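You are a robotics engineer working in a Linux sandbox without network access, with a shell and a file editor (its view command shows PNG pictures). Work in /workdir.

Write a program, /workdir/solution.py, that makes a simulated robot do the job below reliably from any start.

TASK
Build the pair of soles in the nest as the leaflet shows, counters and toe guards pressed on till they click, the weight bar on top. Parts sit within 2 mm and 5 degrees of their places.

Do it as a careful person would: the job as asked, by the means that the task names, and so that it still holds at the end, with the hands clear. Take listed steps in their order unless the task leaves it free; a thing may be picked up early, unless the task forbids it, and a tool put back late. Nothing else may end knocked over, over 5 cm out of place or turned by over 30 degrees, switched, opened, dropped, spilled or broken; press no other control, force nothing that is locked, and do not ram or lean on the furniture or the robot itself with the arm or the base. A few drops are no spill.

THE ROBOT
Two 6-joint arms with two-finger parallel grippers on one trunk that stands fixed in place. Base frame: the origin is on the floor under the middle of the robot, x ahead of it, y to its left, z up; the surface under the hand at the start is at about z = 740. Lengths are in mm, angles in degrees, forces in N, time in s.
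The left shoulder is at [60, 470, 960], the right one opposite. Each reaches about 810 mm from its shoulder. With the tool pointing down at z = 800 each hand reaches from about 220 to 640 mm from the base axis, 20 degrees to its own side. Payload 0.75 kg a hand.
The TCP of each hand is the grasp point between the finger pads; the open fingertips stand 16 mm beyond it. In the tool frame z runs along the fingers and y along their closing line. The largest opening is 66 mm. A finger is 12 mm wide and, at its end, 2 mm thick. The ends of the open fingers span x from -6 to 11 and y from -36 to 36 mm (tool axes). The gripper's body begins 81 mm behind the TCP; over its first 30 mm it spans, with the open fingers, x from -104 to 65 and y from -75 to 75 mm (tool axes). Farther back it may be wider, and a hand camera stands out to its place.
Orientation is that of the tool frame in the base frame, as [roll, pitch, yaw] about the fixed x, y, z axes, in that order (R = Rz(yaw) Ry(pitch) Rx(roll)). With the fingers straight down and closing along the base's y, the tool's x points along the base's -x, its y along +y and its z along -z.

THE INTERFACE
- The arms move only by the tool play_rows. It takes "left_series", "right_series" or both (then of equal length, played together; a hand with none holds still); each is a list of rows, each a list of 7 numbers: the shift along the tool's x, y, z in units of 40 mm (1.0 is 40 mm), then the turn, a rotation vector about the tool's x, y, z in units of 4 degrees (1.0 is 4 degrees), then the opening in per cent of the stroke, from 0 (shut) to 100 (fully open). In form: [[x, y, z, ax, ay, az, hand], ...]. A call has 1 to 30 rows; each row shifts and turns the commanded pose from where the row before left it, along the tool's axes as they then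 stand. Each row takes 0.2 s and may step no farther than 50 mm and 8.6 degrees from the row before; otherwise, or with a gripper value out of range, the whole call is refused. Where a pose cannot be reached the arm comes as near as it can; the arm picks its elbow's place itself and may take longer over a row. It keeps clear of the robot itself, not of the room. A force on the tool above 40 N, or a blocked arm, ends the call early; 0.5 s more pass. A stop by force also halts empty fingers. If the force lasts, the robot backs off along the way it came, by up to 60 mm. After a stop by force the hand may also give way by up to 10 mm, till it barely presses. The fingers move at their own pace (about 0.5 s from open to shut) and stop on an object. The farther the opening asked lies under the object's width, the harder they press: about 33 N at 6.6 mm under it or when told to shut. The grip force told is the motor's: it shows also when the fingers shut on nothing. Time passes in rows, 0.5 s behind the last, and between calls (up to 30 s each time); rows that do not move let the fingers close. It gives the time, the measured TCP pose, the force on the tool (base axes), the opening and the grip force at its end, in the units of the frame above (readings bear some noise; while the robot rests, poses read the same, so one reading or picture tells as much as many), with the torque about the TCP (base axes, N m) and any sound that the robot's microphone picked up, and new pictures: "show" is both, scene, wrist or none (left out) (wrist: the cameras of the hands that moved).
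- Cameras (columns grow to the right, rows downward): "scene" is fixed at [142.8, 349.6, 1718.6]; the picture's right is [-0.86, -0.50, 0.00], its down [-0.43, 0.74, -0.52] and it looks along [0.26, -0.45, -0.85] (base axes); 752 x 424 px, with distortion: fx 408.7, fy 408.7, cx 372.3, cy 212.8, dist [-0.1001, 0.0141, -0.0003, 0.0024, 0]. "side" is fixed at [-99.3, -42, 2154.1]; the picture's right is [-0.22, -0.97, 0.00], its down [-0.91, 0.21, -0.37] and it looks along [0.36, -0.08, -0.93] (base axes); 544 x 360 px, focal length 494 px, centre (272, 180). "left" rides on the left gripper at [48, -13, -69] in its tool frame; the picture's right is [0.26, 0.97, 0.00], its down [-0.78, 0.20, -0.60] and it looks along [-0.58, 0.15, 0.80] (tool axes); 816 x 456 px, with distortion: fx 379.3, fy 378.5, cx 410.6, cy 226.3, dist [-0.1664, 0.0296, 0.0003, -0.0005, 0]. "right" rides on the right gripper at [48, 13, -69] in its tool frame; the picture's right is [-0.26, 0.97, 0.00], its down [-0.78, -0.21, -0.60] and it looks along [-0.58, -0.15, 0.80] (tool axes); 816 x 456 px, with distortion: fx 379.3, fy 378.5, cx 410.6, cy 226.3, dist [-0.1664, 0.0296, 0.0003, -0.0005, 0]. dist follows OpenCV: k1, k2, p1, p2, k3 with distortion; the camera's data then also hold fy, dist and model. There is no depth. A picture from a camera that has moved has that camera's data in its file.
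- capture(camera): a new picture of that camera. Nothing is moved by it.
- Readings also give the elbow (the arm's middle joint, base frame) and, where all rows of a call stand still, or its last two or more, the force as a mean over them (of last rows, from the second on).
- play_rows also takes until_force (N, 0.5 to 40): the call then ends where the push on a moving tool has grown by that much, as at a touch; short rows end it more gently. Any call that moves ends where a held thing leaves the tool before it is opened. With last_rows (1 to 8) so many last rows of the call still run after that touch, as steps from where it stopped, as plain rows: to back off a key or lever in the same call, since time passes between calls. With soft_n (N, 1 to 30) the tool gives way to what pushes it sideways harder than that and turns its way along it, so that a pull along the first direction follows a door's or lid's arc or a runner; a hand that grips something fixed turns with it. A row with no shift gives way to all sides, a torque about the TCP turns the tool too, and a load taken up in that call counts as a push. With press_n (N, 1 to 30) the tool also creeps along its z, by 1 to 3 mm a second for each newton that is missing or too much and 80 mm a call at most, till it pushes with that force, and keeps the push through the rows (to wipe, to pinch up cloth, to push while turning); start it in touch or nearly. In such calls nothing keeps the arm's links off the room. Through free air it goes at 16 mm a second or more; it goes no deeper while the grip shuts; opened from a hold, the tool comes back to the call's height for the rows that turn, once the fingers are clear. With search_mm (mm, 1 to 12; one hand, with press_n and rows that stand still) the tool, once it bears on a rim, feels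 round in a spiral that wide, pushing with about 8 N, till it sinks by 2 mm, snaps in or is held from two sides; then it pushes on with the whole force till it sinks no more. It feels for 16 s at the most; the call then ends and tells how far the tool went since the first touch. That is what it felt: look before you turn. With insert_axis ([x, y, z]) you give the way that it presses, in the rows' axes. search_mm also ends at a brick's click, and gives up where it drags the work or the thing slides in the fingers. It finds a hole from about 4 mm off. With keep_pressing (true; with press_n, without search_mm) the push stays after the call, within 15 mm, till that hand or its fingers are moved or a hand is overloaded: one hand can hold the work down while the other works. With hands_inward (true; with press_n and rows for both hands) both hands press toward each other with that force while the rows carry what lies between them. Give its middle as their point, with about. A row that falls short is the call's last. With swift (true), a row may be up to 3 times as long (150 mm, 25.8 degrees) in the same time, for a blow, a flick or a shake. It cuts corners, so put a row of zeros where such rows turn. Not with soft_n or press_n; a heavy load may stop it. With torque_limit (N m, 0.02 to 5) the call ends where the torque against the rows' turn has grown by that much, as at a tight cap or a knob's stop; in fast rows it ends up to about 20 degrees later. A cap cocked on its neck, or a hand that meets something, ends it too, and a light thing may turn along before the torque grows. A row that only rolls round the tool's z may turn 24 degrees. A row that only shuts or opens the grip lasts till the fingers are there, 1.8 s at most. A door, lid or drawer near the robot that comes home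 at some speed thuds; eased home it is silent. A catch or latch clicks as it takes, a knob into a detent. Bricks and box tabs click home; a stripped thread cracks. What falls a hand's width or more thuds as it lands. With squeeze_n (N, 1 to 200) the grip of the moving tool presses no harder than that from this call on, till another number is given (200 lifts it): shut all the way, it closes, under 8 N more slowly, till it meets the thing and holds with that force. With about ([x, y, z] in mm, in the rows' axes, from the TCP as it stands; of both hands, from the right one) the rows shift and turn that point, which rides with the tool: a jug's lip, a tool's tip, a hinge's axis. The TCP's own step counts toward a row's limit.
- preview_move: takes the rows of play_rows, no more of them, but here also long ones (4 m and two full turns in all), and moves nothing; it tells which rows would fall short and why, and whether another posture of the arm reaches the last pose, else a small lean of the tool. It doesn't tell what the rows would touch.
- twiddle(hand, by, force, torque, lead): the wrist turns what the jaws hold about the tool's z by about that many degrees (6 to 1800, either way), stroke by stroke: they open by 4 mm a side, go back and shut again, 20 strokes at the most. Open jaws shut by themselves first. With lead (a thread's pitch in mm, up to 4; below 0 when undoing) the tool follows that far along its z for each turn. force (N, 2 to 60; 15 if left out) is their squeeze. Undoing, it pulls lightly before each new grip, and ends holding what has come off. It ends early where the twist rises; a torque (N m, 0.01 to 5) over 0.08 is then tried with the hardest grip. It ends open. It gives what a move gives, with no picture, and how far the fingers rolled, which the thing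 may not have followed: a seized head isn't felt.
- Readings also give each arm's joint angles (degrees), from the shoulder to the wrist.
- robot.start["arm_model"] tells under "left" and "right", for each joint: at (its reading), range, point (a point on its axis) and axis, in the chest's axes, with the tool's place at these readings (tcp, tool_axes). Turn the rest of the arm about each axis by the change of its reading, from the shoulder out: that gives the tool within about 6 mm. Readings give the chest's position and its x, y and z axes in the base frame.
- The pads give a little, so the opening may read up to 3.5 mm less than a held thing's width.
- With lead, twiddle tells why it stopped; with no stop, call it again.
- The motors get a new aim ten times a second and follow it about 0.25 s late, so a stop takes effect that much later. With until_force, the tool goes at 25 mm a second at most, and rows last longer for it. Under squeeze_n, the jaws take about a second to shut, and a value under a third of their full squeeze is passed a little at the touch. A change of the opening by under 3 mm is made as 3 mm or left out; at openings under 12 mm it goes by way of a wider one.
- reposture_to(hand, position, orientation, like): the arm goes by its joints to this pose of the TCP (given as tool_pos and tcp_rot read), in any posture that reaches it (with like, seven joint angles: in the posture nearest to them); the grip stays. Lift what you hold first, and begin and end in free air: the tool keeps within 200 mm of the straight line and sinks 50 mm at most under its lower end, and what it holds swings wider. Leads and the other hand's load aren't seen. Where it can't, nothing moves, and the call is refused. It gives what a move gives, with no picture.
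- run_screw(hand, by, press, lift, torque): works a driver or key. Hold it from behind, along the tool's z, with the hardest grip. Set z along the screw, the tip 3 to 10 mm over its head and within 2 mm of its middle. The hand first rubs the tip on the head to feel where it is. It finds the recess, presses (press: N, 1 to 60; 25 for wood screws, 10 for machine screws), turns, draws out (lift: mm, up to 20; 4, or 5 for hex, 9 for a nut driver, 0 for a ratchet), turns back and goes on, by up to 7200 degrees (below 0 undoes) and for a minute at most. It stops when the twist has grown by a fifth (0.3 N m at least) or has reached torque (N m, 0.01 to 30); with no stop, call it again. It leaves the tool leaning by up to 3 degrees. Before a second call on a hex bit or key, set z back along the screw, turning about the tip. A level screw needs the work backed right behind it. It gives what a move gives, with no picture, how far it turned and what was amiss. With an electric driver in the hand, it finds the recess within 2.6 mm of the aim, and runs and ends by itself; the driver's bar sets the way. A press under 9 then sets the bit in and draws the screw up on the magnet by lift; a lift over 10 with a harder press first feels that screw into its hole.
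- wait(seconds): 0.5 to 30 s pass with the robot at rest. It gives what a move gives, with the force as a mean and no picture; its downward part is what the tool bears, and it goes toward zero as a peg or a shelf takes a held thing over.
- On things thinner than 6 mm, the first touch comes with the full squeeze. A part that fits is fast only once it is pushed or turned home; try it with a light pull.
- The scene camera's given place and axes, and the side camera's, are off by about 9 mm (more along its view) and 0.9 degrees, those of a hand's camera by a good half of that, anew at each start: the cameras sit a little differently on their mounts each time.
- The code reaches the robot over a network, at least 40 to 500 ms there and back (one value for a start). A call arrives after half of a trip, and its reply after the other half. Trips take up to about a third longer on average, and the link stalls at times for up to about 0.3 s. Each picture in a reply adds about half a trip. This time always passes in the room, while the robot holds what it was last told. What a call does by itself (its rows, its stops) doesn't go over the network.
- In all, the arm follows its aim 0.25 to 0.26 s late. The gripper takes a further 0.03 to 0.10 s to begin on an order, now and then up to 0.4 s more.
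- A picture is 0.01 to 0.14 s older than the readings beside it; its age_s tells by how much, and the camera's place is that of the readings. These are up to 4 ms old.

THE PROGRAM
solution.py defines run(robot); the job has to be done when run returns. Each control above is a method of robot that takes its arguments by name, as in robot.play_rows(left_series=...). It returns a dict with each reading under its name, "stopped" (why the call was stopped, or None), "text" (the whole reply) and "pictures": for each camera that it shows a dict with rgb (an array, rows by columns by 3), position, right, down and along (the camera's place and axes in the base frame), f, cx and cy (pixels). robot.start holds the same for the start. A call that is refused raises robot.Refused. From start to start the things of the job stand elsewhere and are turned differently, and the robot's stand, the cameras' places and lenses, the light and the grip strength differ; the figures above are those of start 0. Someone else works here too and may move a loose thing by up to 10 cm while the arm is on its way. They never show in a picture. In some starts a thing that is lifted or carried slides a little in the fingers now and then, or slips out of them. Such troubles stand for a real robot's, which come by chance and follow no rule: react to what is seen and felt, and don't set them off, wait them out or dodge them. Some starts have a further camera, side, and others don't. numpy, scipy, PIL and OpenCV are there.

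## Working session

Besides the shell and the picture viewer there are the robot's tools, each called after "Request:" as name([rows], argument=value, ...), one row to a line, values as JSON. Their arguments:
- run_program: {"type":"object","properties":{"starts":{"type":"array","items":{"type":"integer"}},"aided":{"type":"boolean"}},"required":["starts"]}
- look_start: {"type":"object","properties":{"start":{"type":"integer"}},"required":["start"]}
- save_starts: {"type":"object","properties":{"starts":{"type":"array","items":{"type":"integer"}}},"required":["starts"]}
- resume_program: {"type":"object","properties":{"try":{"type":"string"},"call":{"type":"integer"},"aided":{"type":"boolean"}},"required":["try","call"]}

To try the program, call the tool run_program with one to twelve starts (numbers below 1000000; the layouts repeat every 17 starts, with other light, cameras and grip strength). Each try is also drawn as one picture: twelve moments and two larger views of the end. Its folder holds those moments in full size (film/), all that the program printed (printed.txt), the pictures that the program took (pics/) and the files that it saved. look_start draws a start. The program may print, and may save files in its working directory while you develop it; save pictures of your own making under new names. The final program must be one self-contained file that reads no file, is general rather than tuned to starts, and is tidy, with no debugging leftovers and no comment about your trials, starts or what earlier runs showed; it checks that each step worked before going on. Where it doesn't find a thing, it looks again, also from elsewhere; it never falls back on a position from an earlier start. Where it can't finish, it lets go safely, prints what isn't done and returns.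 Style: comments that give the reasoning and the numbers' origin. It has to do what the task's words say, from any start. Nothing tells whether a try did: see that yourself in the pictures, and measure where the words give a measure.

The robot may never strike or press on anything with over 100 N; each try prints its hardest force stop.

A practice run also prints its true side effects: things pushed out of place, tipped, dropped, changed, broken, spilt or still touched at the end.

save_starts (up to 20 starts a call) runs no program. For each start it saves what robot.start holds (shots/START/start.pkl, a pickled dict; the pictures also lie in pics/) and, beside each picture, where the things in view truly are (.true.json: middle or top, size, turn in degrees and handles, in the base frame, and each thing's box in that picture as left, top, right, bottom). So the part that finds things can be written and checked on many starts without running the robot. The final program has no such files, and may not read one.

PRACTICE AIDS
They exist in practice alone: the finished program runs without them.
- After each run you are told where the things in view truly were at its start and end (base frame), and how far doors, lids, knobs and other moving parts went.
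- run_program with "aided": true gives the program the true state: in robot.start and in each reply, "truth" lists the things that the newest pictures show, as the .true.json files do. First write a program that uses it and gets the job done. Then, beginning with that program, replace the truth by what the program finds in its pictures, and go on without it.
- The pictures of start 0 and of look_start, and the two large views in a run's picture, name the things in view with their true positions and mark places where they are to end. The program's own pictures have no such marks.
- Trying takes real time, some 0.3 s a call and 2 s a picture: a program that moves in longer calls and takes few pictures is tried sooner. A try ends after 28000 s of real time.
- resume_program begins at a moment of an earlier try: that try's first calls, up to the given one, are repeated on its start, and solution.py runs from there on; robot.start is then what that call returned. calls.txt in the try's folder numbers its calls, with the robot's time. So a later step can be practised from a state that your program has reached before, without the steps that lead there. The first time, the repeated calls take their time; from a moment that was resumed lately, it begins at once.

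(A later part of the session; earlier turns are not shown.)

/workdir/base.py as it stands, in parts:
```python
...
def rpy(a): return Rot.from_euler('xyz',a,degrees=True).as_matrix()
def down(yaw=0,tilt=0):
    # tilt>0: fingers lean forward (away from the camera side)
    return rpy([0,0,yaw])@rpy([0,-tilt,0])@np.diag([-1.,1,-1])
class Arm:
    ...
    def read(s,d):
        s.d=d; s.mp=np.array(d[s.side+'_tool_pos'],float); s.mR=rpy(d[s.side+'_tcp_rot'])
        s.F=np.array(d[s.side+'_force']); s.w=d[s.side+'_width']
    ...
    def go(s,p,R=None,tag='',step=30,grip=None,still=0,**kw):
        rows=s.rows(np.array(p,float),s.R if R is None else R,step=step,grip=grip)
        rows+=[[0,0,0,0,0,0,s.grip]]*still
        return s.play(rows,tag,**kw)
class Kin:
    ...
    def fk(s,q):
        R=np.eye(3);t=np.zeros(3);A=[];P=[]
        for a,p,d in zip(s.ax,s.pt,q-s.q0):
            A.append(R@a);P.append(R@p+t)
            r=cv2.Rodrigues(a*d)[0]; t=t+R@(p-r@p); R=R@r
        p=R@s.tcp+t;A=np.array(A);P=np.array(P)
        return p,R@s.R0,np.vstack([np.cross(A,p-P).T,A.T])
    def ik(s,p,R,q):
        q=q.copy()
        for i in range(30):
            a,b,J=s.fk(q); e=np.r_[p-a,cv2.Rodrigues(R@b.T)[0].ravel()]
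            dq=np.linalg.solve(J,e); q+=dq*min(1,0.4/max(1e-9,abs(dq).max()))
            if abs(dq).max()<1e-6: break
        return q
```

Request:
run_program(starts=[1,2,3,4])

```text
start 1: the program ran to its end; ended at 180 s after 88 calls; force stops 0; side effects: none; picture: runs/003_start1/film.png
truly, at the start (base frame, mm): left outsole middle [294.0, 102.0, 745.0], turned -85.0 degrees; left midsole middle [289.0, 202.0, 747.0], turned -89.0 degrees; heel cushion middle [285.0, 405.0, 744.0], turned 44.0 degrees; ball pad middle [405.0, 412.0, 744.0], turned 168.0 degrees; side pad middle [564.0, 299.0, 744.0], turned 109.0 degrees; shank middle [680.0, 178.0, 742.0], turned 97.0 degrees; left insole middle [308.0, 301.0, 752.0], turned -92.0 degrees; right outsole middle [340.0, -307.0, 745.0], turned -96.0 degrees; right midsole middle [282.0, -419.0, 747.0], turned -92.0 degrees; heel cushion middle [524.0, -215.0, 744.0], turned 38.0 degrees; ball pad middle [614.0, -384.0, 744.0], turned 32.0 degrees; side pad middle [438.0, -426.0, 744.0], turned -95.0 degrees; shank middle [503.0, -482.0, 744.0], turned -14.0 degrees; right insole middle [280.0, -525.0, 752.0], turned -89.0 degrees; weight bar middle [467.0, -86.0, 746.0], turned -90.0 degrees; left heel counter middle [499.0, 370.0, 757.0], turned 121.0 degrees
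truly, at the end (base frame, mm): left outsole middle [294.0, 102.0, 745.0], turned -85.0 degrees; left midsole middle [289.0, 202.0, 747.0], turned -89.0 degrees; heel cushion middle [285.0, 405.0, 744.0], turned 44.0 degrees; ball pad middle [405.0, 412.0, 744.0], turned 168.0 degrees; side pad middle [564.0, 299.0, 744.0], turned 109.0 degrees; shank middle [680.0, 178.0, 742.0], turned 97.0 degrees; left insole middle [308.0, 301.0, 752.0], turned -92.0 degrees; right outsole middle [340.0, -307.0, 745.0], turned -96.0 degrees; right midsole middle [282.0, -419.0, 747.0], turned -92.0 degrees; heel cushion middle [524.0, -215.0, 744.0], turned 38.0 degrees; ball pad middle [614.0, -384.0, 744.0], turned 32.0 degrees; side pad middle [438.0, -426.0, 744.0], turned -95.0 degrees; shank middle [503.0, -482.0, 744.0], turned -14.0 degrees; right insole middle [280.0, -525.0, 752.0], turned -89.0 degrees; weight bar middle [467.0, -86.0, 746.0], turned -90.0 degrees; left heel counter middle [499.0, 370.0, 757.0], turned 121.0 degrees
ll right t 130.2 cmd [ 380. -200.  891.] err [ 2.   0.8 -0.4] [-0.4 -0.1  0.2] F [5.4 3.9 1.9] w 66.0 None
still right t 133.1 cmd [ 380. -200.  891.] err [ 1.5  0.3 -1.1] [-0.5 -0.1  0.2] F [4.1 3.6 1.5] w 66.0 None
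small right t 134.0 cmd [ 380. -200.  894.] err [ 1.4  0.2 -4.2] [-0.5 -0.   0.2] F [ 1.9  2.1 -0.9] w 66.0 None
small right t 134.9 cmd [ 380. -200.  897.] err [ 0.1 -1.  -7.2] [-0.8  0.3  0.2] F [ 1.9  1.5 -2.2] w 66.0 None
small right t 135.8 cmd [ 380. -200.  900.] err [ -0.8  -1.9 -10.2] [-1.1  0.6  0.2] F [ 0.6  1.6 -4.3] w 66.0 None
still right t 138.7 cmd [ 380. -200.  900.] err [-0.5 -1.8 -9.2] [-1.   0.6  0.2] F [ 1.5  1.9 -4. ] w 66.0 None
slow right t 143.4 cmd [ 500. -200.  900.] err [-1.9 -1.4  2. ] [-0.3 -0.2  0.2] F [-15.6  -8.4  -2. ] w 66.0 None
still right t 146.3 cmd [ 500. -200.  900.] err [-1.5 -1.3  2.2] [-0.2 -0.3  0.2] F [-10.9  -6.7  -1.4] w 66.0 None
slow right t 151.0 cmd [ 380. -200.  900.] err [  1.   -1.1 -10.7] [-1.2  0.9  0.2] F [10.4  8.5 -1.4] w 66.0 None
still right t 153.9 cmd [ 380. -200.  900.] err [  0.5  -1.3 -10.2] [-1.1  0.9  0.2] F [ 9.2  8.3 -3. ] w 66.0 None
slow right t 158.1 cmd [ 380. -100.  900.] err [ 0.8 -2.   1.3] [-0.3 -0.3  0.2] F [ -8.4 -12.1  -1.6] w 66.0 None
still right t 160.9 cmd [ 380. -100.  900.] err [ 1.  -1.   1.4] [-0.2 -0.4  0.2] F [-7.9 -9.9 -1. ] w 66.0 None
slow right t 165.1 cmd [ 380. -200.  900.] err [ 0.1  0.1 -9.9] [-1.3  0.8  0.2] F [10.2 10.8 -1.4] w 66.0 None
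still right t 168.0 cmd [ 380. -200.  900.] err [-0.1 -0.4 -9.8] [-1.3  0.8  0.2] F [ 8.3  7.7 -1.5] w 66.0 None
slow right t 170.7 cmd [ 380. -200.  840.] err [3.1 1.1 6.6] [ 0.2 -0.8  0.2] F [1.7 2.  5.4] w 66.0 None
still right t 173.6 cmd [ 380. -200.  840.] err [2.7 0.8 5.4] [ 0.1 -0.7  0.2] F [1.2 1.5 4.3] w 66.0 None
slow right t 176.3 cmd [ 380. -200.  900.] err [ -2.4  -4.2 -14.7] [-1.6  1.2  0.1] F [-0.9  0.2 -7.1] w 66.0 None
still right t 179.2 cmd [ 380. -200.  900.] err [ -1.5  -3.5 -12.7] [-1.4  1.   0.1] F [-0.5 -0.3 -5.3] w 66.0 None
{'stopped': None, 'text': 'every row is in reach', 'every row is in reach': '', 'pictures': {}}
{'stopped': None, 'text': 'right hand would fall short: row 1 (row 1: the arm is stretched; short by 598.0 mm and 0.0 degrees; no clear posture reaches the last pose from here)', 'right hand would fall short': 'row 1 (row 1: the arm is stretched; short by 598.0 mm and 0.0 degrees; no clear posture reaches the last pose from here)', 'pictures': {}}
real 226.9953329563141

start 2: the program ran to its end; ended at 202 s after 88 calls; force stops 0; side effects: none; picture: runs/003_start2/film.png
truly, at the start (base frame, mm): left outsole middle [368.0, 104.0, 745.0], turned -78.0 degrees; left midsole middle [359.0, 221.0, 747.0], turned -95.0 degrees; heel cushion middle [621.0, 342.0, 744.0], turned 2.0 degrees; ball pad middle [577.0, 89.0, 744.0], turned 71.0 degrees; side pad middle [662.0, 150.0, 744.0], turned 7.0 degrees; shank middle [317.0, 369.0, 742.0], turned 77.0 degrees; left insole middle [343.0, 313.0, 752.0], turned -90.0 degrees; right outsole middle [332.0, -317.0, 745.0], turned -99.0 degrees; right midsole middle [327.0, -429.0, 747.0], turned -91.0 degrees; heel cushion middle [609.0, -442.0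, 744.0], turned -138.0 degrees; ball pad middle [475.0, -418.0, 744.0], turned -166.0 degrees; side pad middle [518.0, -414.0, 744.0], turned 105.0 degrees; shank middle [591.0, -236.0, 742.0], turned 99.0 degrees; right insole middle [338.0, -524.0, 752.0], turned -94.0 degrees; weight bar middle [515.0, -159.0, 746.0], turned -92.0 degrees; left heel counter middle [732.0, 164.0, 757.0], turned -174.0 degrees
truly, at the end (base frame, mm): left outsole middle [368.0, 104.0, 745.0], turned -78.0 degrees; left midsole middle [359.0, 221.0, 747.0], turned -95.0 degrees; heel cushion middle [621.0, 342.0, 744.0], turned 2.0 degrees; ball pad middle [577.0, 89.0, 744.0], turned 71.0 degrees; side pad middle [662.0, 150.0, 744.0], turned 7.0 degrees; shank middle [317.0, 369.0, 742.0], turned 77.0 degrees; left insole middle [343.0, 313.0, 752.0], turned -90.0 degrees; right outsole middle [332.0, -317.0, 745.0], turned -99.0 degrees; right midsole middle [327.0, -429.0, 747.0], turned -91.0 degrees; heel cushion middle [609.0, -442.0, 744.0], turned -138.0 degrees; ball pad middle [475.0, -418.0, 744.0], turned -166.0 degrees; side pad middle [518.0, -414.0, 744.0], turned 105.0 degrees; shank middle [591.0, -236.0, 742.0], turned 99.0 degrees; right insole middle [338.0, -524.0, 752.0], turned -94.0 degrees; weight bar middle [515.0, -159.0, 746.0], turned -92.0 degrees; left heel counter middle [732.0, 164.0, 757.0], turned -174.0 degrees
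.1 None
small right t 147.5 cmd [ 380. -200.  891.] err [0.6 1.6 1.1] [-0.1  0.  -0.1] F [4.4 4.  2.3] w 66.1 None
still right t 150.6 cmd [ 380. -200.  891.] err [0.3 1.2 0.6] [-0.1  0.1 -0.2] F [2.6 3.1 2.6] w 66.1 None
small right t 151.8 cmd [ 380. -200.  894.] err [ 0.   0.9 -2.3] [-0.2  0.1 -0.1] F [-0.4  1.6 -1.9] w 66.1 None
small right t 152.9 cmd [ 380. -200.  897.] err [-0.9  0.  -5.1] [-0.4  0.4 -0.1] F [-0.2  0.  -1.8] w 66.1 None
small right t 154.1 cmd [ 380. -200.  900.] err [-2.4 -1.1 -7.8] [-0.7  0.8 -0.2] F [-2.8 -2.1 -3.9] w 66.1 None
still right t 157.3 cmd [ 380. -200.  900.] err [-1.7 -0.7 -6.9] [-0.7  0.7 -0.2] F [-1.3 -0.8 -3.5] w 66.1 None
slow right t 162.3 cmd [ 500. -200.  900.] err [-1.7  0.4  2.3] [ 0.1 -0.  -0.1] F [-12.8  -8.4  -2. ] w 66.1 None
still right t 165.4 cmd [ 500. -200.  900.] err [-1.   0.5  2.3] [ 0.1 -0.1 -0.1] F [-8.8 -5.  -1.5] w 66.1 None
slow right t 170.4 cmd [ 380. -200.  900.] err [ 0.8 -1.2 -9.9] [-1.   1.1  0. ] F [ 9.3  8.8 -1.8] w 66.1 None
still right t 173.6 cmd [ 380. -200.  900.] err [ 0.  -1.4 -9.4] [-1.   1.1  0. ] F [ 7.9  6.6 -2. ] w 66.1 None
slow right t 178.0 cmd [ 380. -100.  900.] err [ 0.5 -1.2  2.4] [ 0.  -0.1  0. ] F [ -8.  -10.   -1.8] w 66.1 None
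still right t 181.1 cmd [ 380. -100.  900.] err [ 0.5 -0.5  2.4] [ 0.  -0.2  0. ] F [-6.9 -7.9 -0.6] w 66.1 None
slow right t 185.5 cmd [ 380. -200.  900.] err [-0.8  0.8 -9.9] [-1.   1.1 -0.1] F [ 9.6  7.6 -2.1] w 66.1 None
still right t 188.7 cmd [ 380. -200.  900.] err [ -1.1   0.  -10. ] [-1.   1.1 -0.1] F [ 7.8  6.8 -2.2] w 66.1 None
slow right t 191.6 cmd [ 380. -200.  840.] err [1.7 2.  6.4] [ 0.4 -0.6 -0.1] F [1.4 1.7 3.8] w 66.1 None
still right t 194.8 cmd [ 380. -200.  840.] err [1.5 1.6 5.1] [ 0.3 -0.4 -0.1] F [-0.5 -0.7  3.3] w 66.1 None
slow right t 197.7 cmd [ 380. -200.  900.] err [ -3.   -2.  -13.8] [-1.3  1.4 -0.1] F [-0.2  0.6 -7.1] w 66.1 None
still right t 200.9 cmd [ 380. -200.  900.] err [ -2.5  -1.5 -12.4] [-1.2  1.3 -0.1] F [ 1.9  2.2 -5.5] w 66.1 None
{'stopped': None, 'text': 'every row is in reach', 'every row is in reach': '', 'pictures': {}}
{'stopped': None, 'text': 'right hand would fall short: row 1 (row 1: the arm is stretched; short by 598.0 mm and 0.0 degrees; no clear posture reaches the last pose from here)', 'right hand would fall short': 'row 1 (row 1: the arm is stretched; short by 598.0 mm and 0.0 degrees; no clear posture reaches the last pose from here)', 'pictures': {}}
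real 239.56280303001404

start 3: the program ran to its end; ended at 169 s after 88 calls; force stops 0; side effects: none; picture: runs/003_start3/film.png
truly, at the start (base frame, mm): left outsole middle [285.0, 105.0, 745.0], turned -79.0 degrees; left midsole middle [265.0, 224.0, 747.0], turned -87.0 degrees; heel cushion middle [587.0, 152.0, 744.0], turned 161.0 degrees; ball pad middle [446.0, 226.0, 744.0], turned 48.0 degrees; side pad middle [485.0, 173.0, 744.0], turned 102.0 degrees; shank middle [435.0, 157.0, 742.0], turned 13.0 degrees; left insole middle [262.0, 339.0, 752.0], turned -90.0 degrees; right outsole middle [305.0, -317.0, 745.0], turned -85.0 degrees; right midsole middle [289.0, -436.0, 747.0], turned -88.0 degrees; heel cushion middle [460.0, -540.0, 744.0], turned 160.0 degrees; ball pad middle [616.0, -368.0, 744.0], turned 119.0 degrees; side pad middle [576.0, -426.0, 744.0], turned 14.0 degrees; shank middle [341.0, -262.0, 751.0], turned -131.0 degrees; right insole middle [293.0, -523.0, 752.0], turned -90.0 degrees; weight bar middle [470.0, -105.0, 746.0], turned -90.0 degrees; left heel counter middle [654.0, 245.0, 757.0], turned -55.0 degrees
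truly, at the end (base frame, mm): left outsole middle [285.0, 105.0, 745.0], turned -79.0 degrees; left midsole middle [265.0, 224.0, 747.0], turned -87.0 degrees; heel cushion middle [587.0, 152.0, 744.0], turned 161.0 degrees; ball pad middle [446.0, 226.0, 744.0], turned 48.0 degrees; side pad middle [485.0, 173.0, 744.0], turned 102.0 degrees; shank middle [435.0, 157.0, 742.0], turned 13.0 degrees; left insole middle [262.0, 339.0, 752.0], turned -90.0 degrees; right outsole middle [305.0, -317.0, 745.0], turned -85.0 degrees; right midsole middle [289.0, -436.0, 747.0], turned -88.0 degrees; heel cushion middle [460.0, -540.0, 744.0], turned 160.0 degrees; ball pad middle [616.0, -368.0, 744.0], turned 119.0 degrees; side pad middle [576.0, -426.0, 744.0], turned 14.0 degrees; shank middle [341.0, -262.0, 751.0], turned -131.0 degrees; right insole middle [293.0, -523.0, 752.0], turned -90.0 degrees; weight bar middle [470.0, -105.0, 746.0], turned -90.0 degrees; left heel counter middle [654.0, 245.0, 757.0], turned -55.0 degrees
 66.1 None
small right t 122.2 cmd [ 380. -200.  891.] err [1.4 1.2 2. ] [-0.3 -0.2 -0. ] F [4.6 4.1 2. ] w 66.1 None
still right t 125.0 cmd [ 380. -200.  891.] err [0.8 0.5 0.7] [-0.3 -0.1 -0.1] F [2.1 2.7 1.7] w 66.1 None
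small right t 125.7 cmd [ 380. -200.  894.] err [ 0.7  0.4 -2.4] [-0.4 -0.1 -0.1] F [ 1.8  1.8 -1.3] w 66.1 None
small right t 126.5 cmd [ 380. -200.  897.] err [-0.5 -0.6 -5.5] [-0.6  0.2 -0.1] F [-0.1 -0.3 -3.4] w 66.1 None
small right t 127.3 cmd [ 380. -200.  900.] err [-1.7 -1.6 -7.8] [-0.9  0.6 -0.1] F [-3.5 -1.9 -4.2] w 66.1 None
still right t 130.1 cmd [ 380. -200.  900.] err [-1.  -1.2 -7. ] [-0.9  0.5 -0.1] F [-0.7 -0.4 -3.9] w 66.1 None
slow right t 134.7 cmd [ 500. -200.  900.] err [-0.8  0.3  3.1] [-0.1 -0.4 -0. ] F [-14.   -8.1  -1.7] w 66.1 None
still right t 137.4 cmd [ 500. -200.  900.] err [-0.3  0.4  3.3] [-0.1 -0.4 -0.1] F [-10.   -6.3  -1. ] w 66.1 None
slow right t 142.0 cmd [ 380. -200.  900.] err [ 1.3 -1.7 -8.5] [-1.1  0.8  0. ] F [10.2  8.4 -1.3] w 66.1 None
still right t 144.8 cmd [ 380. -200.  900.] err [ 0.6 -1.6 -8.4] [-1.1  0.8  0. ] F [ 8.2  5.4 -0.8] w 66.1 None
slow right t 148.8 cmd [ 380. -100.  900.] err [ 0.7 -1.6  2.5] [-0.1 -0.4 -0. ] F [ -8.2 -10.1  -2. ] w 66.1 None
still right t 151.7 cmd [ 380. -100.  900.] err [ 0.7 -0.9  2.7] [-0.1 -0.4 -0. ] F [-6.5 -8.8 -1.6] w 66.1 None
slow right t 155.7 cmd [ 380. -200.  900.] err [ 0.2  0.9 -8.2] [-1.1  0.8  0. ] F [ 9.5  9.  -1.6] w 66.1 None
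still right t 158.5 cmd [ 380. -200.  900.] err [ 0.1  0.5 -8.1] [-1.1  0.8 -0.1] F [ 7.3  7.7 -0.9] w 66.1 None
slow right t 161.1 cmd [ 380. -200.  840.] err [2.7 2.  6.8] [ 0.2 -0.8  0. ] F [1.7 1.8 3.2] w 66.1 None
still right t 163.8 cmd [ 380. -200.  840.] err [2.3 1.5 5.8] [ 0.2 -0.7  0. ] F [0.3 1.2 3.3] w 66.1 None
slow right t 166.4 cmd [ 380. -200.  900.] err [ -1.9  -1.9 -11.9] [-1.3  1.  -0.1] F [-0.7  0.2 -6.2] w 66.1 None
still right t 169.2 cmd [ 380. -200.  900.] err [ -1.2  -1.6 -10.7] [-1.2  0.9 -0.1] F [ 0.3  2.1 -5.1] w 66.1 None
{'stopped': None, 'text': 'every row is in reach', 'every row is in reach': '', 'pictures': {}}
{'stopped': None, 'text': 'right hand would fall short: row 1 (row 1: the arm is stretched; short by 597.0 mm and 0.0 degrees; no clear posture reaches the last pose from here)', 'right hand would fall short': 'row 1 (row 1: the arm is stretched; short by 597.0 mm and 0.0 degrees; no clear posture reaches the last pose from here)', 'pictures': {}}
real 212.60926246643066

start 4: the program ran to its end; ended at 176 s after 88 calls; force stops 0; side effects: none; picture: runs/003_start4/film.png
truly, at the start (base frame, mm): left outsole middle [313.0, 212.0, 745.0], turned -87.0 degrees; left midsole middle [262.0, 309.0, 747.0], turned -93.0 degrees; heel cushion middle [523.0, 161.0, 744.0], turned -32.0 degrees; ball pad middle [390.0, 470.0, 744.0], turned -174.0 degrees; side pad middle [449.0, 483.0, 744.0], turned -106.0 degrees; shank middle [558.0, 457.0, 742.0], turned 179.0 degrees; left insole middle [268.0, 410.0, 752.0], turned -88.0 degrees; right outsole middle [308.0, -232.0, 745.0], turned -88.0 degrees; right midsole middle [293.0, -325.0, 747.0], turned -90.0 degrees; heel cushion middle [547.0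, -144.0, 744.0], turned 165.0 degrees; ball pad middle [572.0, -330.0, 744.0], turned 64.0 degrees; side pad middle [561.0, -257.0, 744.0], turned -76.0 degrees; shank middle [305.0, -204.0, 750.0], turned -124.0 degrees; right insole middle [290.0, -426.0, 752.0], turned -92.0 degrees; weight bar middle [470.0, -5.0, 746.0], turned -90.0 degrees; left heel counter middle [486.0, 275.0, 757.0], turned 146.0 degrees
truly, at the end (base frame, mm): left outsole middle [313.0, 212.0, 745.0], turned -87.0 degrees; left midsole middle [262.0, 309.0, 747.0], turned -93.0 degrees; heel cushion middle [523.0, 161.0, 744.0], turned -32.0 degrees; ball pad middle [390.0, 470.0, 744.0], turned -174.0 degrees; side pad middle [449.0, 483.0, 744.0], turned -106.0 degrees; shank middle [558.0, 457.0, 742.0], turned 179.0 degrees; left insole middle [268.0, 410.0, 752.0], turned -88.0 degrees; right outsole middle [308.0, -232.0, 745.0], turned -88.0 degrees; right midsole middle [293.0, -325.0, 747.0], turned -90.0 degrees; heel cushion middle [547.0, -144.0, 744.0], turned 165.0 degrees; ball pad middle [572.0, -330.0, 744.0], turned 64.0 degrees; side pad middle [561.0, -257.0, 744.0], turned -76.0 degrees; shank middle [305.0, -204.0, 750.0], turned -124.0 degrees; right insole middle [290.0, -426.0, 752.0], turned -92.0 degrees; weight bar middle [470.0, -5.0, 746.0], turned -90.0 degrees; left heel counter middle [486.0, 275.0, 757.0], turned 146.0 degrees
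[6.3 4.8 1.6] w 66.0 None
small right t 127.0 cmd [ 380. -200.  891.] err [0.1 2.2 1.1] [0.2 0.3 0.2] F [5.3 4.9 1.6] w 66.0 None
still right t 129.9 cmd [ 380. -200.  891.] err [-0.2  1.8  0.6] [0.2 0.3 0.2] F [3.6 3.  1.1] w 66.0 None
small right t 130.8 cmd [ 380. -200.  894.] err [-0.3  1.7 -2.4] [0.2 0.4 0.2] F [ 2.2  2.2 -0.9] w 66.0 None
small right t 131.6 cmd [ 380. -200.  897.] err [-1.9  0.5 -5.5] [-0.2  0.8  0.2] F [-0.4 -1.4 -3.8] w 66.0 None
small right t 132.5 cmd [ 380. -200.  900.] err [-2.7 -0.5 -7.9] [-0.4  1.1  0.2] F [-3.2 -2.7 -4.9] w 66.0 None
still right t 135.3 cmd [ 380. -200.  900.] err [-2.3  0.2 -6.9] [-0.4  1.   0.2] F [-1.9 -2.1 -4.1] w 66.0 None
slow right t 140.0 cmd [ 500. -200.  900.] err [-2.2  1.5  2. ] [0.4 0.2 0.2] F [-14.   -7.6  -1.5] w 66.0 None
still right t 142.8 cmd [ 500. -200.  900.] err [-1.3  1.6  2.5] [0.5 0.1 0.2] F [-11.2  -7.5  -1.4] w 66.0 None
slow right t 147.5 cmd [ 380. -200.  900.] err [ 0.3 -0.2 -8.4] [-0.6  1.3  0.2] F [10.6  9.  -1.4] w 66.0 None
still right t 150.4 cmd [ 380. -200.  900.] err [-0.4  0.  -8.6] [-0.5  1.3  0.2] F [ 8.3  7.  -1.4] w 66.0 None
slow right t 154.4 cmd [ 380. -100.  900.] err [-0.3 -0.9  3.8] [0.5 0.  0.1] F [ -9.4 -11.   -2. ] w 66.0 None
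still right t 157.3 cmd [ 380. -100.  900.] err [-0.4 -0.4  4.2] [0.5 0.  0.2] F [ -7.2 -10.1   0.5] w 66.0 None
slow right t 161.3 cmd [ 380. -200.  900.] err [-1.2  1.8 -9.1] [-0.7  1.3  0.2] F [10.5  9.  -1.3] w 66.0 None
still right t 164.2 cmd [ 380. -200.  900.] err [-1.4  1.3 -9. ] [-0.6  1.3  0.2] F [ 8.4  8.1 -1.9] w 66.0 None
slow right t 166.9 cmd [ 380. -200.  840.] err [1.7 3.6 8.1] [ 0.7 -0.5  0.2] F [1.5 2.1 4.8] w 66.0 None
still right t 169.7 cmd [ 380. -200.  840.] err [1.2 3.1 7.5] [ 0.7 -0.4  0.2] F [0.6 0.9 4.3] w 66.0 None
slow right t 172.4 cmd [ 380. -200.  900.] err [ -4.3  -0.9 -13.2] [-0.9  1.7  0.3] F [-1.2  0.1 -7.4] w 66.0 None
still right t 175.2 cmd [ 380. -200.  900.] err [ -3.5  -0.6 -11.6] [-0.8  1.5  0.2] F [ 1.6  0.4 -5.2] w 66.0 None
{'stopped': None, 'text': 'every row is in reach', 'every row is in reach': '', 'pictures': {}}
{'stopped': None, 'text': 'right hand would fall short: row 1 (row 1: the arm is stretched; short by 597.0 mm and 0.0 degrees; no clear posture reaches the last pose from here)', 'right hand would fall short': 'row 1 (row 1: the arm is stretched; short by 597.0 mm and 0.0 degrees; no clear posture reaches the last pose from here)', 'pictures': {}}
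real 215.57985496520996
```

```bash
cd /workdir; ls runs; grep real runs/00[3-9]*/printed.txt; tail -3 runs/003*/printed.txt | cut -c1-900
```

```text
002_start0
003_start1
003_start2
003_start3
003_start4
runs/003_start1/printed.txt:real 1798286474.4468875
runs/003_start1/printed.txt:real 226.9953329563141
runs/003_start2/printed.txt:real 1798286473.3048735
runs/003_start2/printed.txt:real 239.56280303001404
runs/003_start3/printed.txt:real 1798286472.638705
runs/003_start3/printed.txt:real 212.60926246643066
runs/003_start4/printed.txt:real 1798286472.7535057
runs/003_start4/printed.txt:real 215.57985496520996tail: option used in invalid context -- 3
```

```bash
cd /workdir; cat > tmp/dyn.py <<'E'
exec(open('base.py').read())
import sys
np.set_printoptions(precision=2,suppress=True,linewidth=200,floatmode='fixed',sign=' ')
n=sys.argv[1]
st=pickle.load(open(f'shots/{n}/start.pkl','rb'));log=pickle.load(open(f'runs/003_start{n}/log.pkl','rb'))
K=Kin(st,'right');qp=None
for i,l in enumerate(log[1:]):
    d=l['d'];q=np.radians(np.array(d['right_joint angles'])[K.IDX]);p,R,J=K.fk(q)
    qm=K.ik(np.array(d['right_tool_pos']),rpy(d['right_tcp_rot']),q);qc=K.ik(l['p'],l['R'],q)
    W=np.r_[d['right_force'],np.array(d['right_wrist_torque'])*1000]
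    if qp is not None and (i<26 or i>48): print('%-5s %5.1f'%(l['tag'],d['time_s']),'dc',np.degrees(qc-qp).round(1),'e',np.degrees(qc-qm),'tau',(J.T@W/1000)[:5])
    qp=qc
E
python3 tmp/dyn.py 3 | sed 's/0\.00/0/g; s/  */ /g'
```

```text
big 5.7 dc [ -8.60 18.30 -30.40 -0 12.10 -8.60] e [-0.17 1.00 -1.23 0.10 0.76 -0.49] tau [ 0.27 1.27 3.73 0.09 2.42]
w 6.8 dc [-0 0 -0 0 0 -0] e [-0.11 0.64 -0.67 0.10 0.57 -0.43] tau [-0.26 1.34 4.28 -0.16 2.82]
w 7.9 dc [-0 0 -0 0 0 -0] e [-0.12 0.61 -0.61 0.10 0.53 -0.44] tau [ 0.13 1.65 4.02 0.03 2.45]
w 9.0 dc [-0 -0 0 0 -0 -0] e [-0.10 0.58 -0.55 0.10 0.50 -0.42] tau [ 0.23 1.11 3.54 0.11 2.32]
w 10.1 dc [ 0 0 0 0 0 0] e [-0.10 0.56 -0.50 0.10 0.47 -0.42] tau [ 0.07 0.81 3.11 -0 2.11]
w 11.1 dc [ 0 -0 0 -0 -0 -0] e [-0.09 0.53 -0.42 0.10 0.41 -0.41] tau [-0.32 1.02 2.93 -0.13 1.88]
w3 14.7 dc [-0 0 -0 0 0 -0] e [-0.07 0.48 -0.32 0.10 0.37 -0.39] tau [-0.29 0.43 1.84 -0.14 1.24]
w5 20.3 dc [-0 0 -0 0 0 -0] e [-0.05 0.43 -0.32 0.10 0.43 -0.37] tau [ 0.61 0.03 1.52 0.18 1.22]
big 21.7 dc [ 8.60 -18.30 30.40 0 -12.10 8.60] e [ 0.14 -1.58 0.62 0.19 -0.22 -0.04] tau [-0.10 -0.10 -3.24 0.02 -2.01]
w 22.8 dc [-0 0 -0 0 0 -0] e [ 0.07 -1.56 0.53 0.20 -0.30 -0.11] tau [-0.46 0.01 -3.19 -0.15 -2.02]
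w 23.9 dc [-0 0 -0 0 0 -0] e [ 0.06 -1.54 0.51 0.20 -0.30 -0.12] tau [-0.09 0.16 -2.81 0.02 -1.83]
w 24.9 dc [ 0 0 0 0 0 0] e [ 0.02 -1.45 0.39 0.27 -0.19 -0.09] tau [-0.54 0.17 -2.95 -0.15 -1.97]
w 26.0 dc [ 0 -0 0 -0 -0 0] e [ 0.01 -1.43 0.38 0.27 -0.20 -0.10] tau [-0.33 0.09 -2.49 -0.08 -1.60]
w 27.1 dc [-0 0 -0 0 0 -0] e [ 0 -1.41 0.36 0.27 -0.21 -0.11] tau [ 0.27 0.44 -2.35 0.16 -1.67]
w3 30.7 dc [ 0 -0 0 -0 -0 0] e [ 0.02 -1.40 0.44 0.27 -0.29 -0.09] tau [-0.02 0.61 -1.57 0.03 -1.21]
w5 36.2 dc [-0 0 -0 0 0 -0] e [ 0.02 -1.21 0.26 0.26 -0.17 -0.09] tau [-0.11 0.37 -1.59 -0.01 -1.16]
big 37.6 dc [ 9.00 12.70 -20.70 0 8.00 9.00] e [ 0.05 0.60 -0.46 0.39 0.05 -0.06] tau [ 0.18 1.08 3.83 0.16 2.34]
w 38.7 dc [ 0 0 -0 -0 0 -0] e [ 0.05 0.40 -0.18 0.39 -0.03 -0.06] tau [-0.48 0.95 3.87 -0.12 2.43]
w 39.8 dc [-0 -0 0 0 -0 -0] e [ 0.04 0.39 -0.15 0.39 -0.06 -0.07] tau [-0.48 1.26 3.73 -0.12 2.20]
w 40.9 dc [-0 -0 0 0 -0 -0] e [ 0.04 0.36 -0.07 0.38 -0.10 -0.08] tau [ 0.53 0.66 2.82 0.30 1.74]
w 42.0 dc [ 0 0 0 0 0 0] e [ 0.04 0.33 -0.02 0.38 -0.12 -0.07] tau [ 0.02 0.75 2.86 0.10 1.73]
w 43.0 dc [ 0 0 -0 -0 0 0] e [ 0.03 0.32 0.02 0.38 -0.15 -0.08] tau [-0.02 0.76 2.85 0.04 1.76]
w3 46.6 dc [-0 0 -0 0 0 -0] e [-0.02 0.31 -0 0.46 -0.05 -0.16] tau [-0.30 0.37 1.63 -0.08 1.01]
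w5 52.2 dc [-0 -0 0 0 -0 -0] e [-0.05 0.25 0.05 0.46 -0.05 -0.18] tau [-0.26 0.14 1.46 -0.04 0.99]
big 53.6 dc [ -9.00 -12.70 20.70 -0 -8.00 -9.00] e [-0.33 -1.46 0.66 0.42 -0.44 -0.50] tau [-0.07 -0.03 -3.44 0 -2.19]
small 99.9 dc [-0.30 0.40 -0.60 -0 0.20 -0.30] e [-0.22 -0.64 -0.40 0.40 0.08 -0.39] tau [ 0.08 1.97 2.09 0.04 0.37]
small 100.7 dc [-0.30 0.40 -0.60 -0 0.20 -0.30] e [-0.28 -0.25 -0.22 0.44 0.01 -0.47] tau [-0.20 1.54 2.71 -0.12 0.98]
small 101.5 dc [-0.30 0.40 -0.60 -0 0.20 -0.30] e [-0.19 0.18 -0.27 0.39 0.04 -0.36] tau [ 0.10 1.07 3.17 0.07 1.52]
still 104.3 dc [-0 -0 0 0 -0 -0] e [-0.16 0.13 -0.06 0.31 -0.04 -0.29] tau [-0.23 0.94 2.66 -0.10 1.29]
small 105.1 dc [ 0.30 -0.40 0.60 0 -0.20 0.30] e [-0.01 -0.30 0.59 0.39 -0.33 -0.18] tau [ 0.36 -1.27 -2.49 0.10 -1.05]
small 105.9 dc [ 0.30 -0.40 0.60 0 -0.20 0.30] e [ 0.06 -0.62 0.58 0.35 -0.36 -0.09] tau [-0.21 -0.77 -2.59 -0.16 -1.23]
small 106.7 dc [ 0.30 -0.40 0.60 -0 -0.20 0.30] e [ 0.09 -1.08 0.54 0.40 -0.43 -0.08] tau [-0.14 -0.32 -3.31 -0.11 -1.94]
still 109.4 dc [ 0 0 0 0 0 0] e [ 0.08 -0.99 0.43 0.32 -0.34 -0.05] tau [ 0.23 -0.05 -2.09 0.08 -1.26]
small 110.2 dc [ 0.30 0.30 -0.50 0 0.20 0.30] e [ 0.06 -0.65 -0.07 0.31 -0.18 -0.07] tau [-0.17 1.58 2.10 -0.06 0.71]
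small 111.0 dc [ 0.30 0.30 -0.50 0 0.20 0.30] e [ 0.05 -0.30 -0.23 0.36 -0.01 -0.20] tau [-0.09 1.40 2.74 -0.11 1.08]
small 111.8 dc [ 0.30 0.30 -0.50 0 0.20 0.30] e [ 0.02 0.06 -0.17 0.39 0.07 -0.15] tau [ 0.04 1.45 3.35 -0.01 1.48]
still 114.6 dc [-0 0 -0 0 0 0] e [-0 0 0.02 0.39 -0.07 -0.17] tau [-0.49 0.65 2.24 -0.21 1.15]
small 115.4 dc [-0.30 -0.30 0.50 -0 -0.20 -0.30] e [-0.31 -0.33 0.54 0.39 -0.25 -0.48] tau [ 0.15 -0.39 -1.28 0.09 -0.76]
small 116.2 dc [-0.30 -0.30 0.50 -0 -0.20 -0.30] e [-0.30 -0.62 0.69 0.42 -0.40 -0.57] tau [-0.11 -0.54 -2.58 0.01 -1.40]
small 116.9 dc [-0.30 -0.30 0.50 -0 -0.20 -0.30] e [-0.23 -0.97 0.63 0.39 -0.49 -0.39] tau [-0.06 -0.58 -3.23 -0.04 -1.80]
still 119.7 dc [ 0 0 -0 -0 0 0] e [-0.20 -0.91 0.52 0.38 -0.43 -0.46] tau [ 0.24 -0.10 -2.41 0.11 -1.45]
small 120.5 dc [ 0 0.20 0.30 0 -0.50 -0] e [-0.21 -0.69 0.58 0.43 -0.36 -0.40] tau [ 0.16 -0.81 -2.90 0.05 -1.45]
small 121.3 dc [ 0 0.20 0.30 0 -0.50 -0] e [-0.16 -0.40 0.52 0.41 -0.30 -0.35] tau [ 0.12 -0.85 -2.52 0.04 -1.17]
small 122.2 dc [ 0 0.30 0.20 0 -0.50 -0] e [-0.17 -0.17 0.69 0.40 -0.56 -0.35] tau [ 0.03 -0.94 -2.27 0.04 -0.92]
still 125.0 dc [ 0 -0 0 -0 -0 0] e [-0.12 -0.17 0.41 0.33 -0.36 -0.37] tau [ 0.27 -0.73 -1.36 0.13 -0.46]
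small 125.7 dc [ 0 -0.30 -0.20 -0 0.50 0] e [-0.16 -0.44 0.18 0.41 0.08 -0.44] tau [ 0.12 0.07 -0.80 0.02 -0.81]
small 126.5 dc [-0 -0.20 -0.30 -0 0.50 0] e [-0.14 -0.64 -0.17 0.36 0.27 -0.40] tau [-0.12 1.16 0.72 0.02 -0.23]
small 127.3 dc [-0 -0.20 -0.30 -0 0.50 0] e [-0.12 -0.86 -0.33 0.33 0.15 -0.36] tau [ 0.31 1.68 2.08 0.17 0.43]
still 130.1 dc [-0 -0 0 0 -0 0] e [-0.14 -0.88 -0.12 0.40 0.04 -0.41] tau [ 0.05 1.42 1.04 0.01 -0.12]
slow 134.7 dc [ -8.60 18.30 -30.40 -0 12.10 -8.60] e [-0.19 0.49 -0.26 0.30 0.06 -0.26] tau [ 0.22 1.52 4.54 0.02 2.96]
still 137.4 dc [-0 0 -0 0 0 -0] e [-0.17 0.40 -0.06 0.30 -0.05 -0.34] tau [-0.08 0.94 3.19 -0.07 2.12]
slow 142.0 dc [ 8.60 -18.30 30.40 0 -12.10 8.60] e [ 0.14 -1.46 0.46 0.36 -0.32 -0.01] tau [-0.07 -0.09 -3.78 0 -2.37]
still 144.8 dc [-0 0 -0 0 0 -0] e [ 0.06 -1.37 0.34 0.36 -0.29 -0.08] tau [-0.44 -0.13 -2.83 -0.17 -1.74]
slow 148.8 dc [ 9.00 12.70 -20.70 0 8.00 9.00] e [ 0.03 0.43 -0.23 0.39 -0.01 -0.08] tau [-0.24 1.44 4.03 0.02 2.31]
still 151.7 dc [-0 -0 0 0 -0 -0] e [-0.02 0.33 -0.03 0.39 -0.12 -0.13] tau [-0.40 1.17 3.35 -0.06 1.94]
slow 155.7 dc [ -9.00 -12.70 20.70 -0 -8.00 -9.00] e [-0.23 -1.58 0.71 0.35 -0.45 -0.37] tau [ 0.27 0.05 -3.64 0.15 -2.34]
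still 158.5 dc [ 0 0 -0 -0 0 0] e [-0.20 -1.51 0.63 0.35 -0.44 -0.44] tau [ 0.44 -0.07 -2.99 0.24 -1.84]
slow 161.1 dc [ 0 5.70 4.10 0 -9.80 -0] e [-0.14 0.60 0.55 0.44 -0.42 -0.39] tau [ 0.10 -1.39 -1.47 0.05 -0.27]
still 163.8 dc [ 0 0 -0 -0 0 0] e [-0.10 0.55 0.41 0.36 -0.29 -0.30] tau [ 0.29 -1.25 -0.94 0.11 0.05]
slow 166.4 dc [-0 -5.70 -4.10 -0 9.80 0] e [-0.13 -1.48 -0.24 0.38 0.11 -0.39] tau [ 0.30 2.38 1.52 0.09 -0.19]
still 169.2 dc [ 0 -0 0 -0 -0 0] e [-0.10 -1.42 -0.08 0.37 0.03 -0.35] tau [ 0.60 1.78 0.57 0.24 -0.58]
```

```bash
cd /workdir; cat >> base.py <<'E'
def ray(p,uv):
    K=np.array([[p['f'],0,p['cx']],[0,p.get('fy',p['f']),p['cy']],[0,0,1]])
    n=cv2.undistortPointsIter(np.array(uv,float).reshape(-1,1,2),K,np.array(p.get('dist',np.zeros(5)),float),None,None,(3,50,1e-9)).reshape(-1,2)
    return np.c_[n,np.ones(len(n))]@np.array([p['right'],p['down'],p['along']])
def onplane(p,uv,z):
    r=ray(p,uv);return p['position']+r*((z-p['position'][2])/r[:,2])[:,None]
E
python3 -c "
exec(open('base.py').read())
s=pickle.load(open('shots/0/start.pkl','rb'));p=s['pictures']['side']
print(onplane(p,[(222.6,134),(352,110.6)],740))
for z in (900,930,960,990):
    a=onplane(p,[(204.3,45.7),(350.6,19.4)],z);print(a.ravel(),np.linalg.norm(a[0]-a[1]))
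print('wall',onplane(p,[(100,98),(401,41)],740).ravel(),'front',onplane(p,[(150,287),(440,222)],740).ravel())
# top-down mosaics of side pictures
T=[]
for i in range(17):
    p=pickle.load(open(f'shots/{i}/start.pkl','rb'))['pictures']['side']
    X,Y=np.meshgrid(np.arange(860,130,-3.),np.arange(680,-720,-3.),indexing='ij')
    c=(np.stack([X,Y,X*0+745],-1)-p['position'])@np.array([p['right'],p['down'],p['along']]).T
    im=cv2.remap(p['rgb'],(c[...,0]/c[...,2]*p['f']+p['cx']).astype('f4'),(c[...,1]/c[...,2]*p['f']+p['cy']).astype('f4'),1)[...,::-1].copy()
    cv2.putText(im,str(i),(5,20),0,0.7,(0,0,255),2);T.append(im)
T.append(T[0]*0)
cv2.imwrite('tmp/a.png',np.vstack([np.hstack(T[i:i+3]) for i in range(0,18,3)]))
"
```

```text
[[ 636.6  -48.9  740. ]
 [ 626.  -475.7  740. ]]
[ 862.2  -50.2  900.   857.7 -514.1  900. ] 463.89636214693536
[ 839.2  -50.   930.   834.8 -502.8  930. ] 452.7992479898441
[ 816.2  -49.8  960.   811.9 -491.5  960. ] 441.70213383275296
[ 793.2  -49.6  990.   789.  -480.2  990. ] 430.60501967566177
wall [ 857.   319.7  740.   852.  -718.5  740. ] front [ 206.7  242.5  740.   204.4 -624.6  740. ]
```

View /workdir/tmp/a.png

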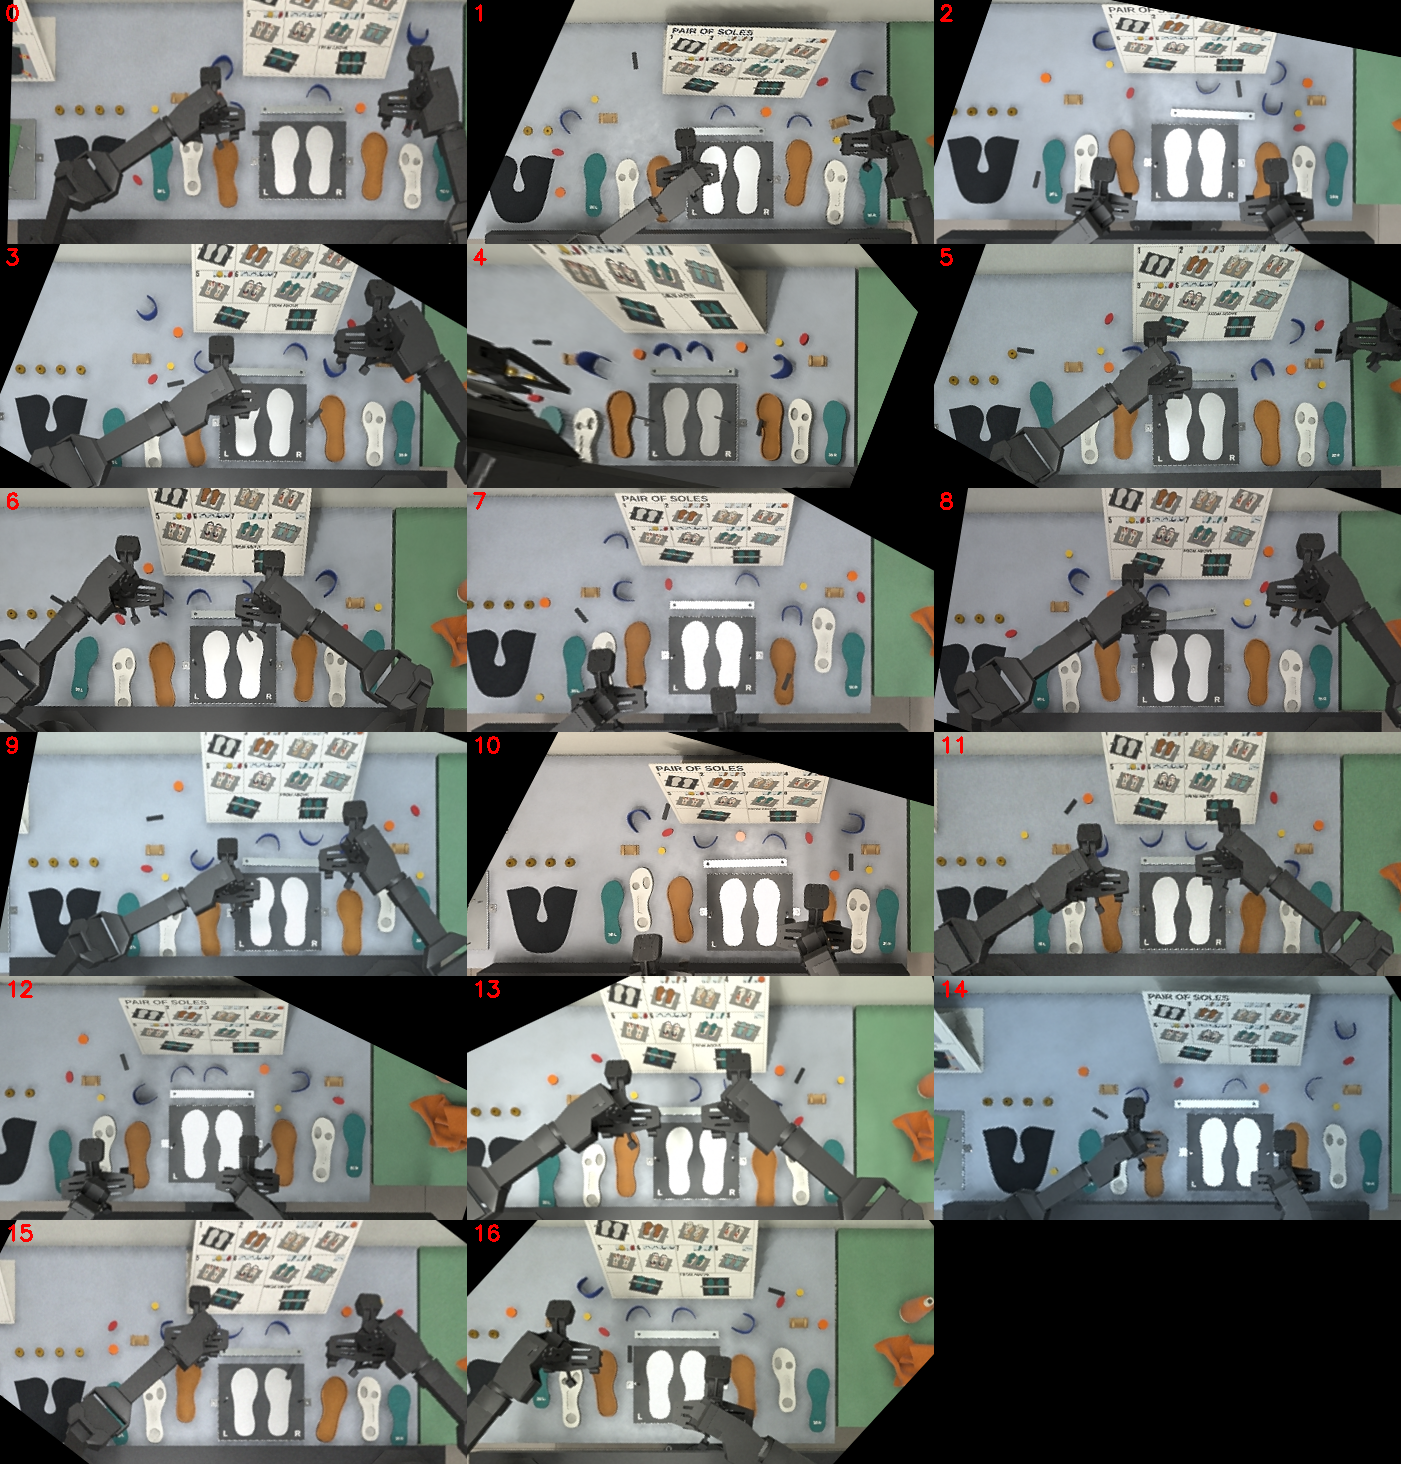

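```bash
cd /workdir; cat >> base.py <<'E'
def aim(side,target,yaw,tilt,dist):
    R=down(yaw,tilt);s=1 if side=='right' else -1
    cam=np.array([48,13*s,-69.]);d=np.array([-0.40,-0.14*s,0.905])
    return np.array(target,float)-R@(cam+d*dist),R
E
cat > solution.py <<'E'
import sys,os,time
def run(robot):
    exec(open('/workdir/base.py').read(),globals())
    t0=time.time()
    sys.stdout=open('out.txt','w')
    log=[]
    L=Arm(robot,'left',log);R=Arm(robot,'right',log)
    def view(A,tag,target,yaw,tilt,dist):
        p,Q=aim(A.side,target,yaw,tilt,dist)
        A.go(p,Q,tag=tag,show='wrist',step=40,still=1)
    L.go([480,200,900],down(),show='wrist',tag='fing',still=1)
    for g in (75,50,30,15,0): L.go(L.p,grip=g,still=2,show='wrist',tag='fing')
    L.grip=100
    for yaw in (0,-70,-140): view(L,'lcounter',[639,33,755],yaw,15,190)
    for yaw in (-140,-70,0,60): view(L,'ltoe',[520,0,750],yaw,0,170)
    view(L,'lout',[332,20,745],0,-5,250)
    view(L,'lmid',[360,123,745],0,-5,250)
    view(L,'lins',[343,213,745],0,-5,250)
    view(L,'lins',[343,213,745],-90,10,200)
    view(L,'lball',[313,287,745],0,0,140)
    L.go([350,350,1000],down())
    R.go([440,-400,900],down(),show='wrist',tag='fing',still=1)
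    for g in (75,50,30,15,0): R.go(R.p,grip=g,still=2,show='wrist',tag='fing')
    R.grip=100
    for yaw,tilt,dist in ((0,-15,330),(0,10,280),(60,-10,260),(120,0,260),(170,-15,300),(90,20,230)): view(R,'nest',[350,-205,750],yaw,tilt,dist)
    for yaw,tilt,dist in ((90,0,230),(0,0,200),(-80,0,230)): view(R,'bar',[520,-205,750],yaw,tilt,dist)
    for yaw in (-70,0,70): view(R,'rtoe',[575,-205,750],yaw,0,170)
    for yaw,tilt,dist in ((90,0,200),(0,-15,230),(-90,0,200),(-150,-10,240)): view(R,'rout',[354,-416,745],yaw,tilt,dist)
    for yaw,tilt,dist in ((-150,-10,240),(-90,0,200),(0,-15,220),(0,10,180),(90,0,190)): view(R,'rmid',[322,-526,750],yaw,tilt,dist)
    for yaw,tilt,dist in ((90,15,200),(0,-15,230),(-90,15,200)): view(R,'rins',[343,-623,750],yaw,tilt,dist)
    view(R,'shank',[465,-517,750],0,0,140)
    R.go([500,-560,900],down())
    for yaw,tilt in ((-80,10),(0,10),(50,10)): view(R,'rcounter',[700,-545,755],yaw,tilt,200)
    pickle.dump((robot.start,log),open('log.pkl','wb'))
    sys.stdout=sys.__stdout__
    print('real',time.time()-t0)
E
```

```text
(no output)
```

Request:
run_program(starts=[0])

```text
start 0: the program ran to its end; ended at 117 s after 54 calls; force stops 0; side effects: none; picture: runs/004_start0/film.png
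truly, at the start (base frame, mm): left outsole middle [332.0, 20.0, 745.0], turned -86.0 degrees; left midsole middle [360.0, 123.0, 747.0], turned -88.0 degrees; heel cushion middle [560.0, 45.0, 744.0], turned -98.0 degrees; ball pad middle [313.0, 287.0, 744.0], turned -50.0 degrees; side pad middle [523.0, 235.0, 744.0], turned -115.0 degrees; shank middle [449.0, -81.0, 754.0], turned -1.0 degrees; left insole middle [343.0, 213.0, 752.0], turned -90.0 degrees; right outsole middle [354.0, -416.0, 745.0], turned -93.0 degrees; right midsole middle [322.0, -526.0, 747.0], turned -87.0 degrees; heel cushion middle [527.0, -377.0, 744.0], turned -45.0 degrees; ball pad middle [467.0, -517.0, 744.0], turned -107.0 degrees; side pad middle [568.0, -501.0, 744.0], turned -72.0 degrees; shank middle [465.0, -517.0, 750.0], turned 91.0 degrees; right insole middle [343.0, -623.0, 752.0], turned -90.0 degrees; weight bar middle [520.0, -205.0, 746.0], turned -90.0 degrees; left heel counter middle [639.0, 33.0, 757.0], turned 40.0 degrees
truly, at the end (base frame, mm): left outsole middle [332.0, 20.0, 745.0], turned -86.0 degrees; left midsole middle [360.0, 123.0, 747.0], turned -88.0 degrees; heel cushion middle [560.0, 45.0, 744.0], turned -98.0 degrees; ball pad middle [313.0, 287.0, 744.0], turned -50.0 degrees; side pad middle [523.0, 235.0, 744.0], turned -115.0 degrees; shank middle [449.0, -81.0, 754.0], turned -1.0 degrees; left insole middle [343.0, 213.0, 752.0], turned -90.0 degrees; right outsole middle [354.0, -416.0, 745.0], turned -93.0 degrees; right midsole middle [322.0, -526.0, 747.0], turned -87.0 degrees; heel cushion middle [527.0, -377.0, 744.0], turned -45.0 degrees; side pad middle [568.0, -501.0, 744.0], turned -72.0 degrees; shank middle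 [465.0, -517.0, 750.0], turned 91.0 degrees; right insole middle [343.0, -623.0, 752.0], turned -90.0 degrees; weight bar middle [520.0, -205.0, 746.0], turned -90.0 degrees; left heel counter middle [639.0, 33.0, 757.0], turned 40.0 degrees; left toe guard middle [509.0, -14.0, 750.0], turned -173.0 degrees
real 216.25732588768005
```

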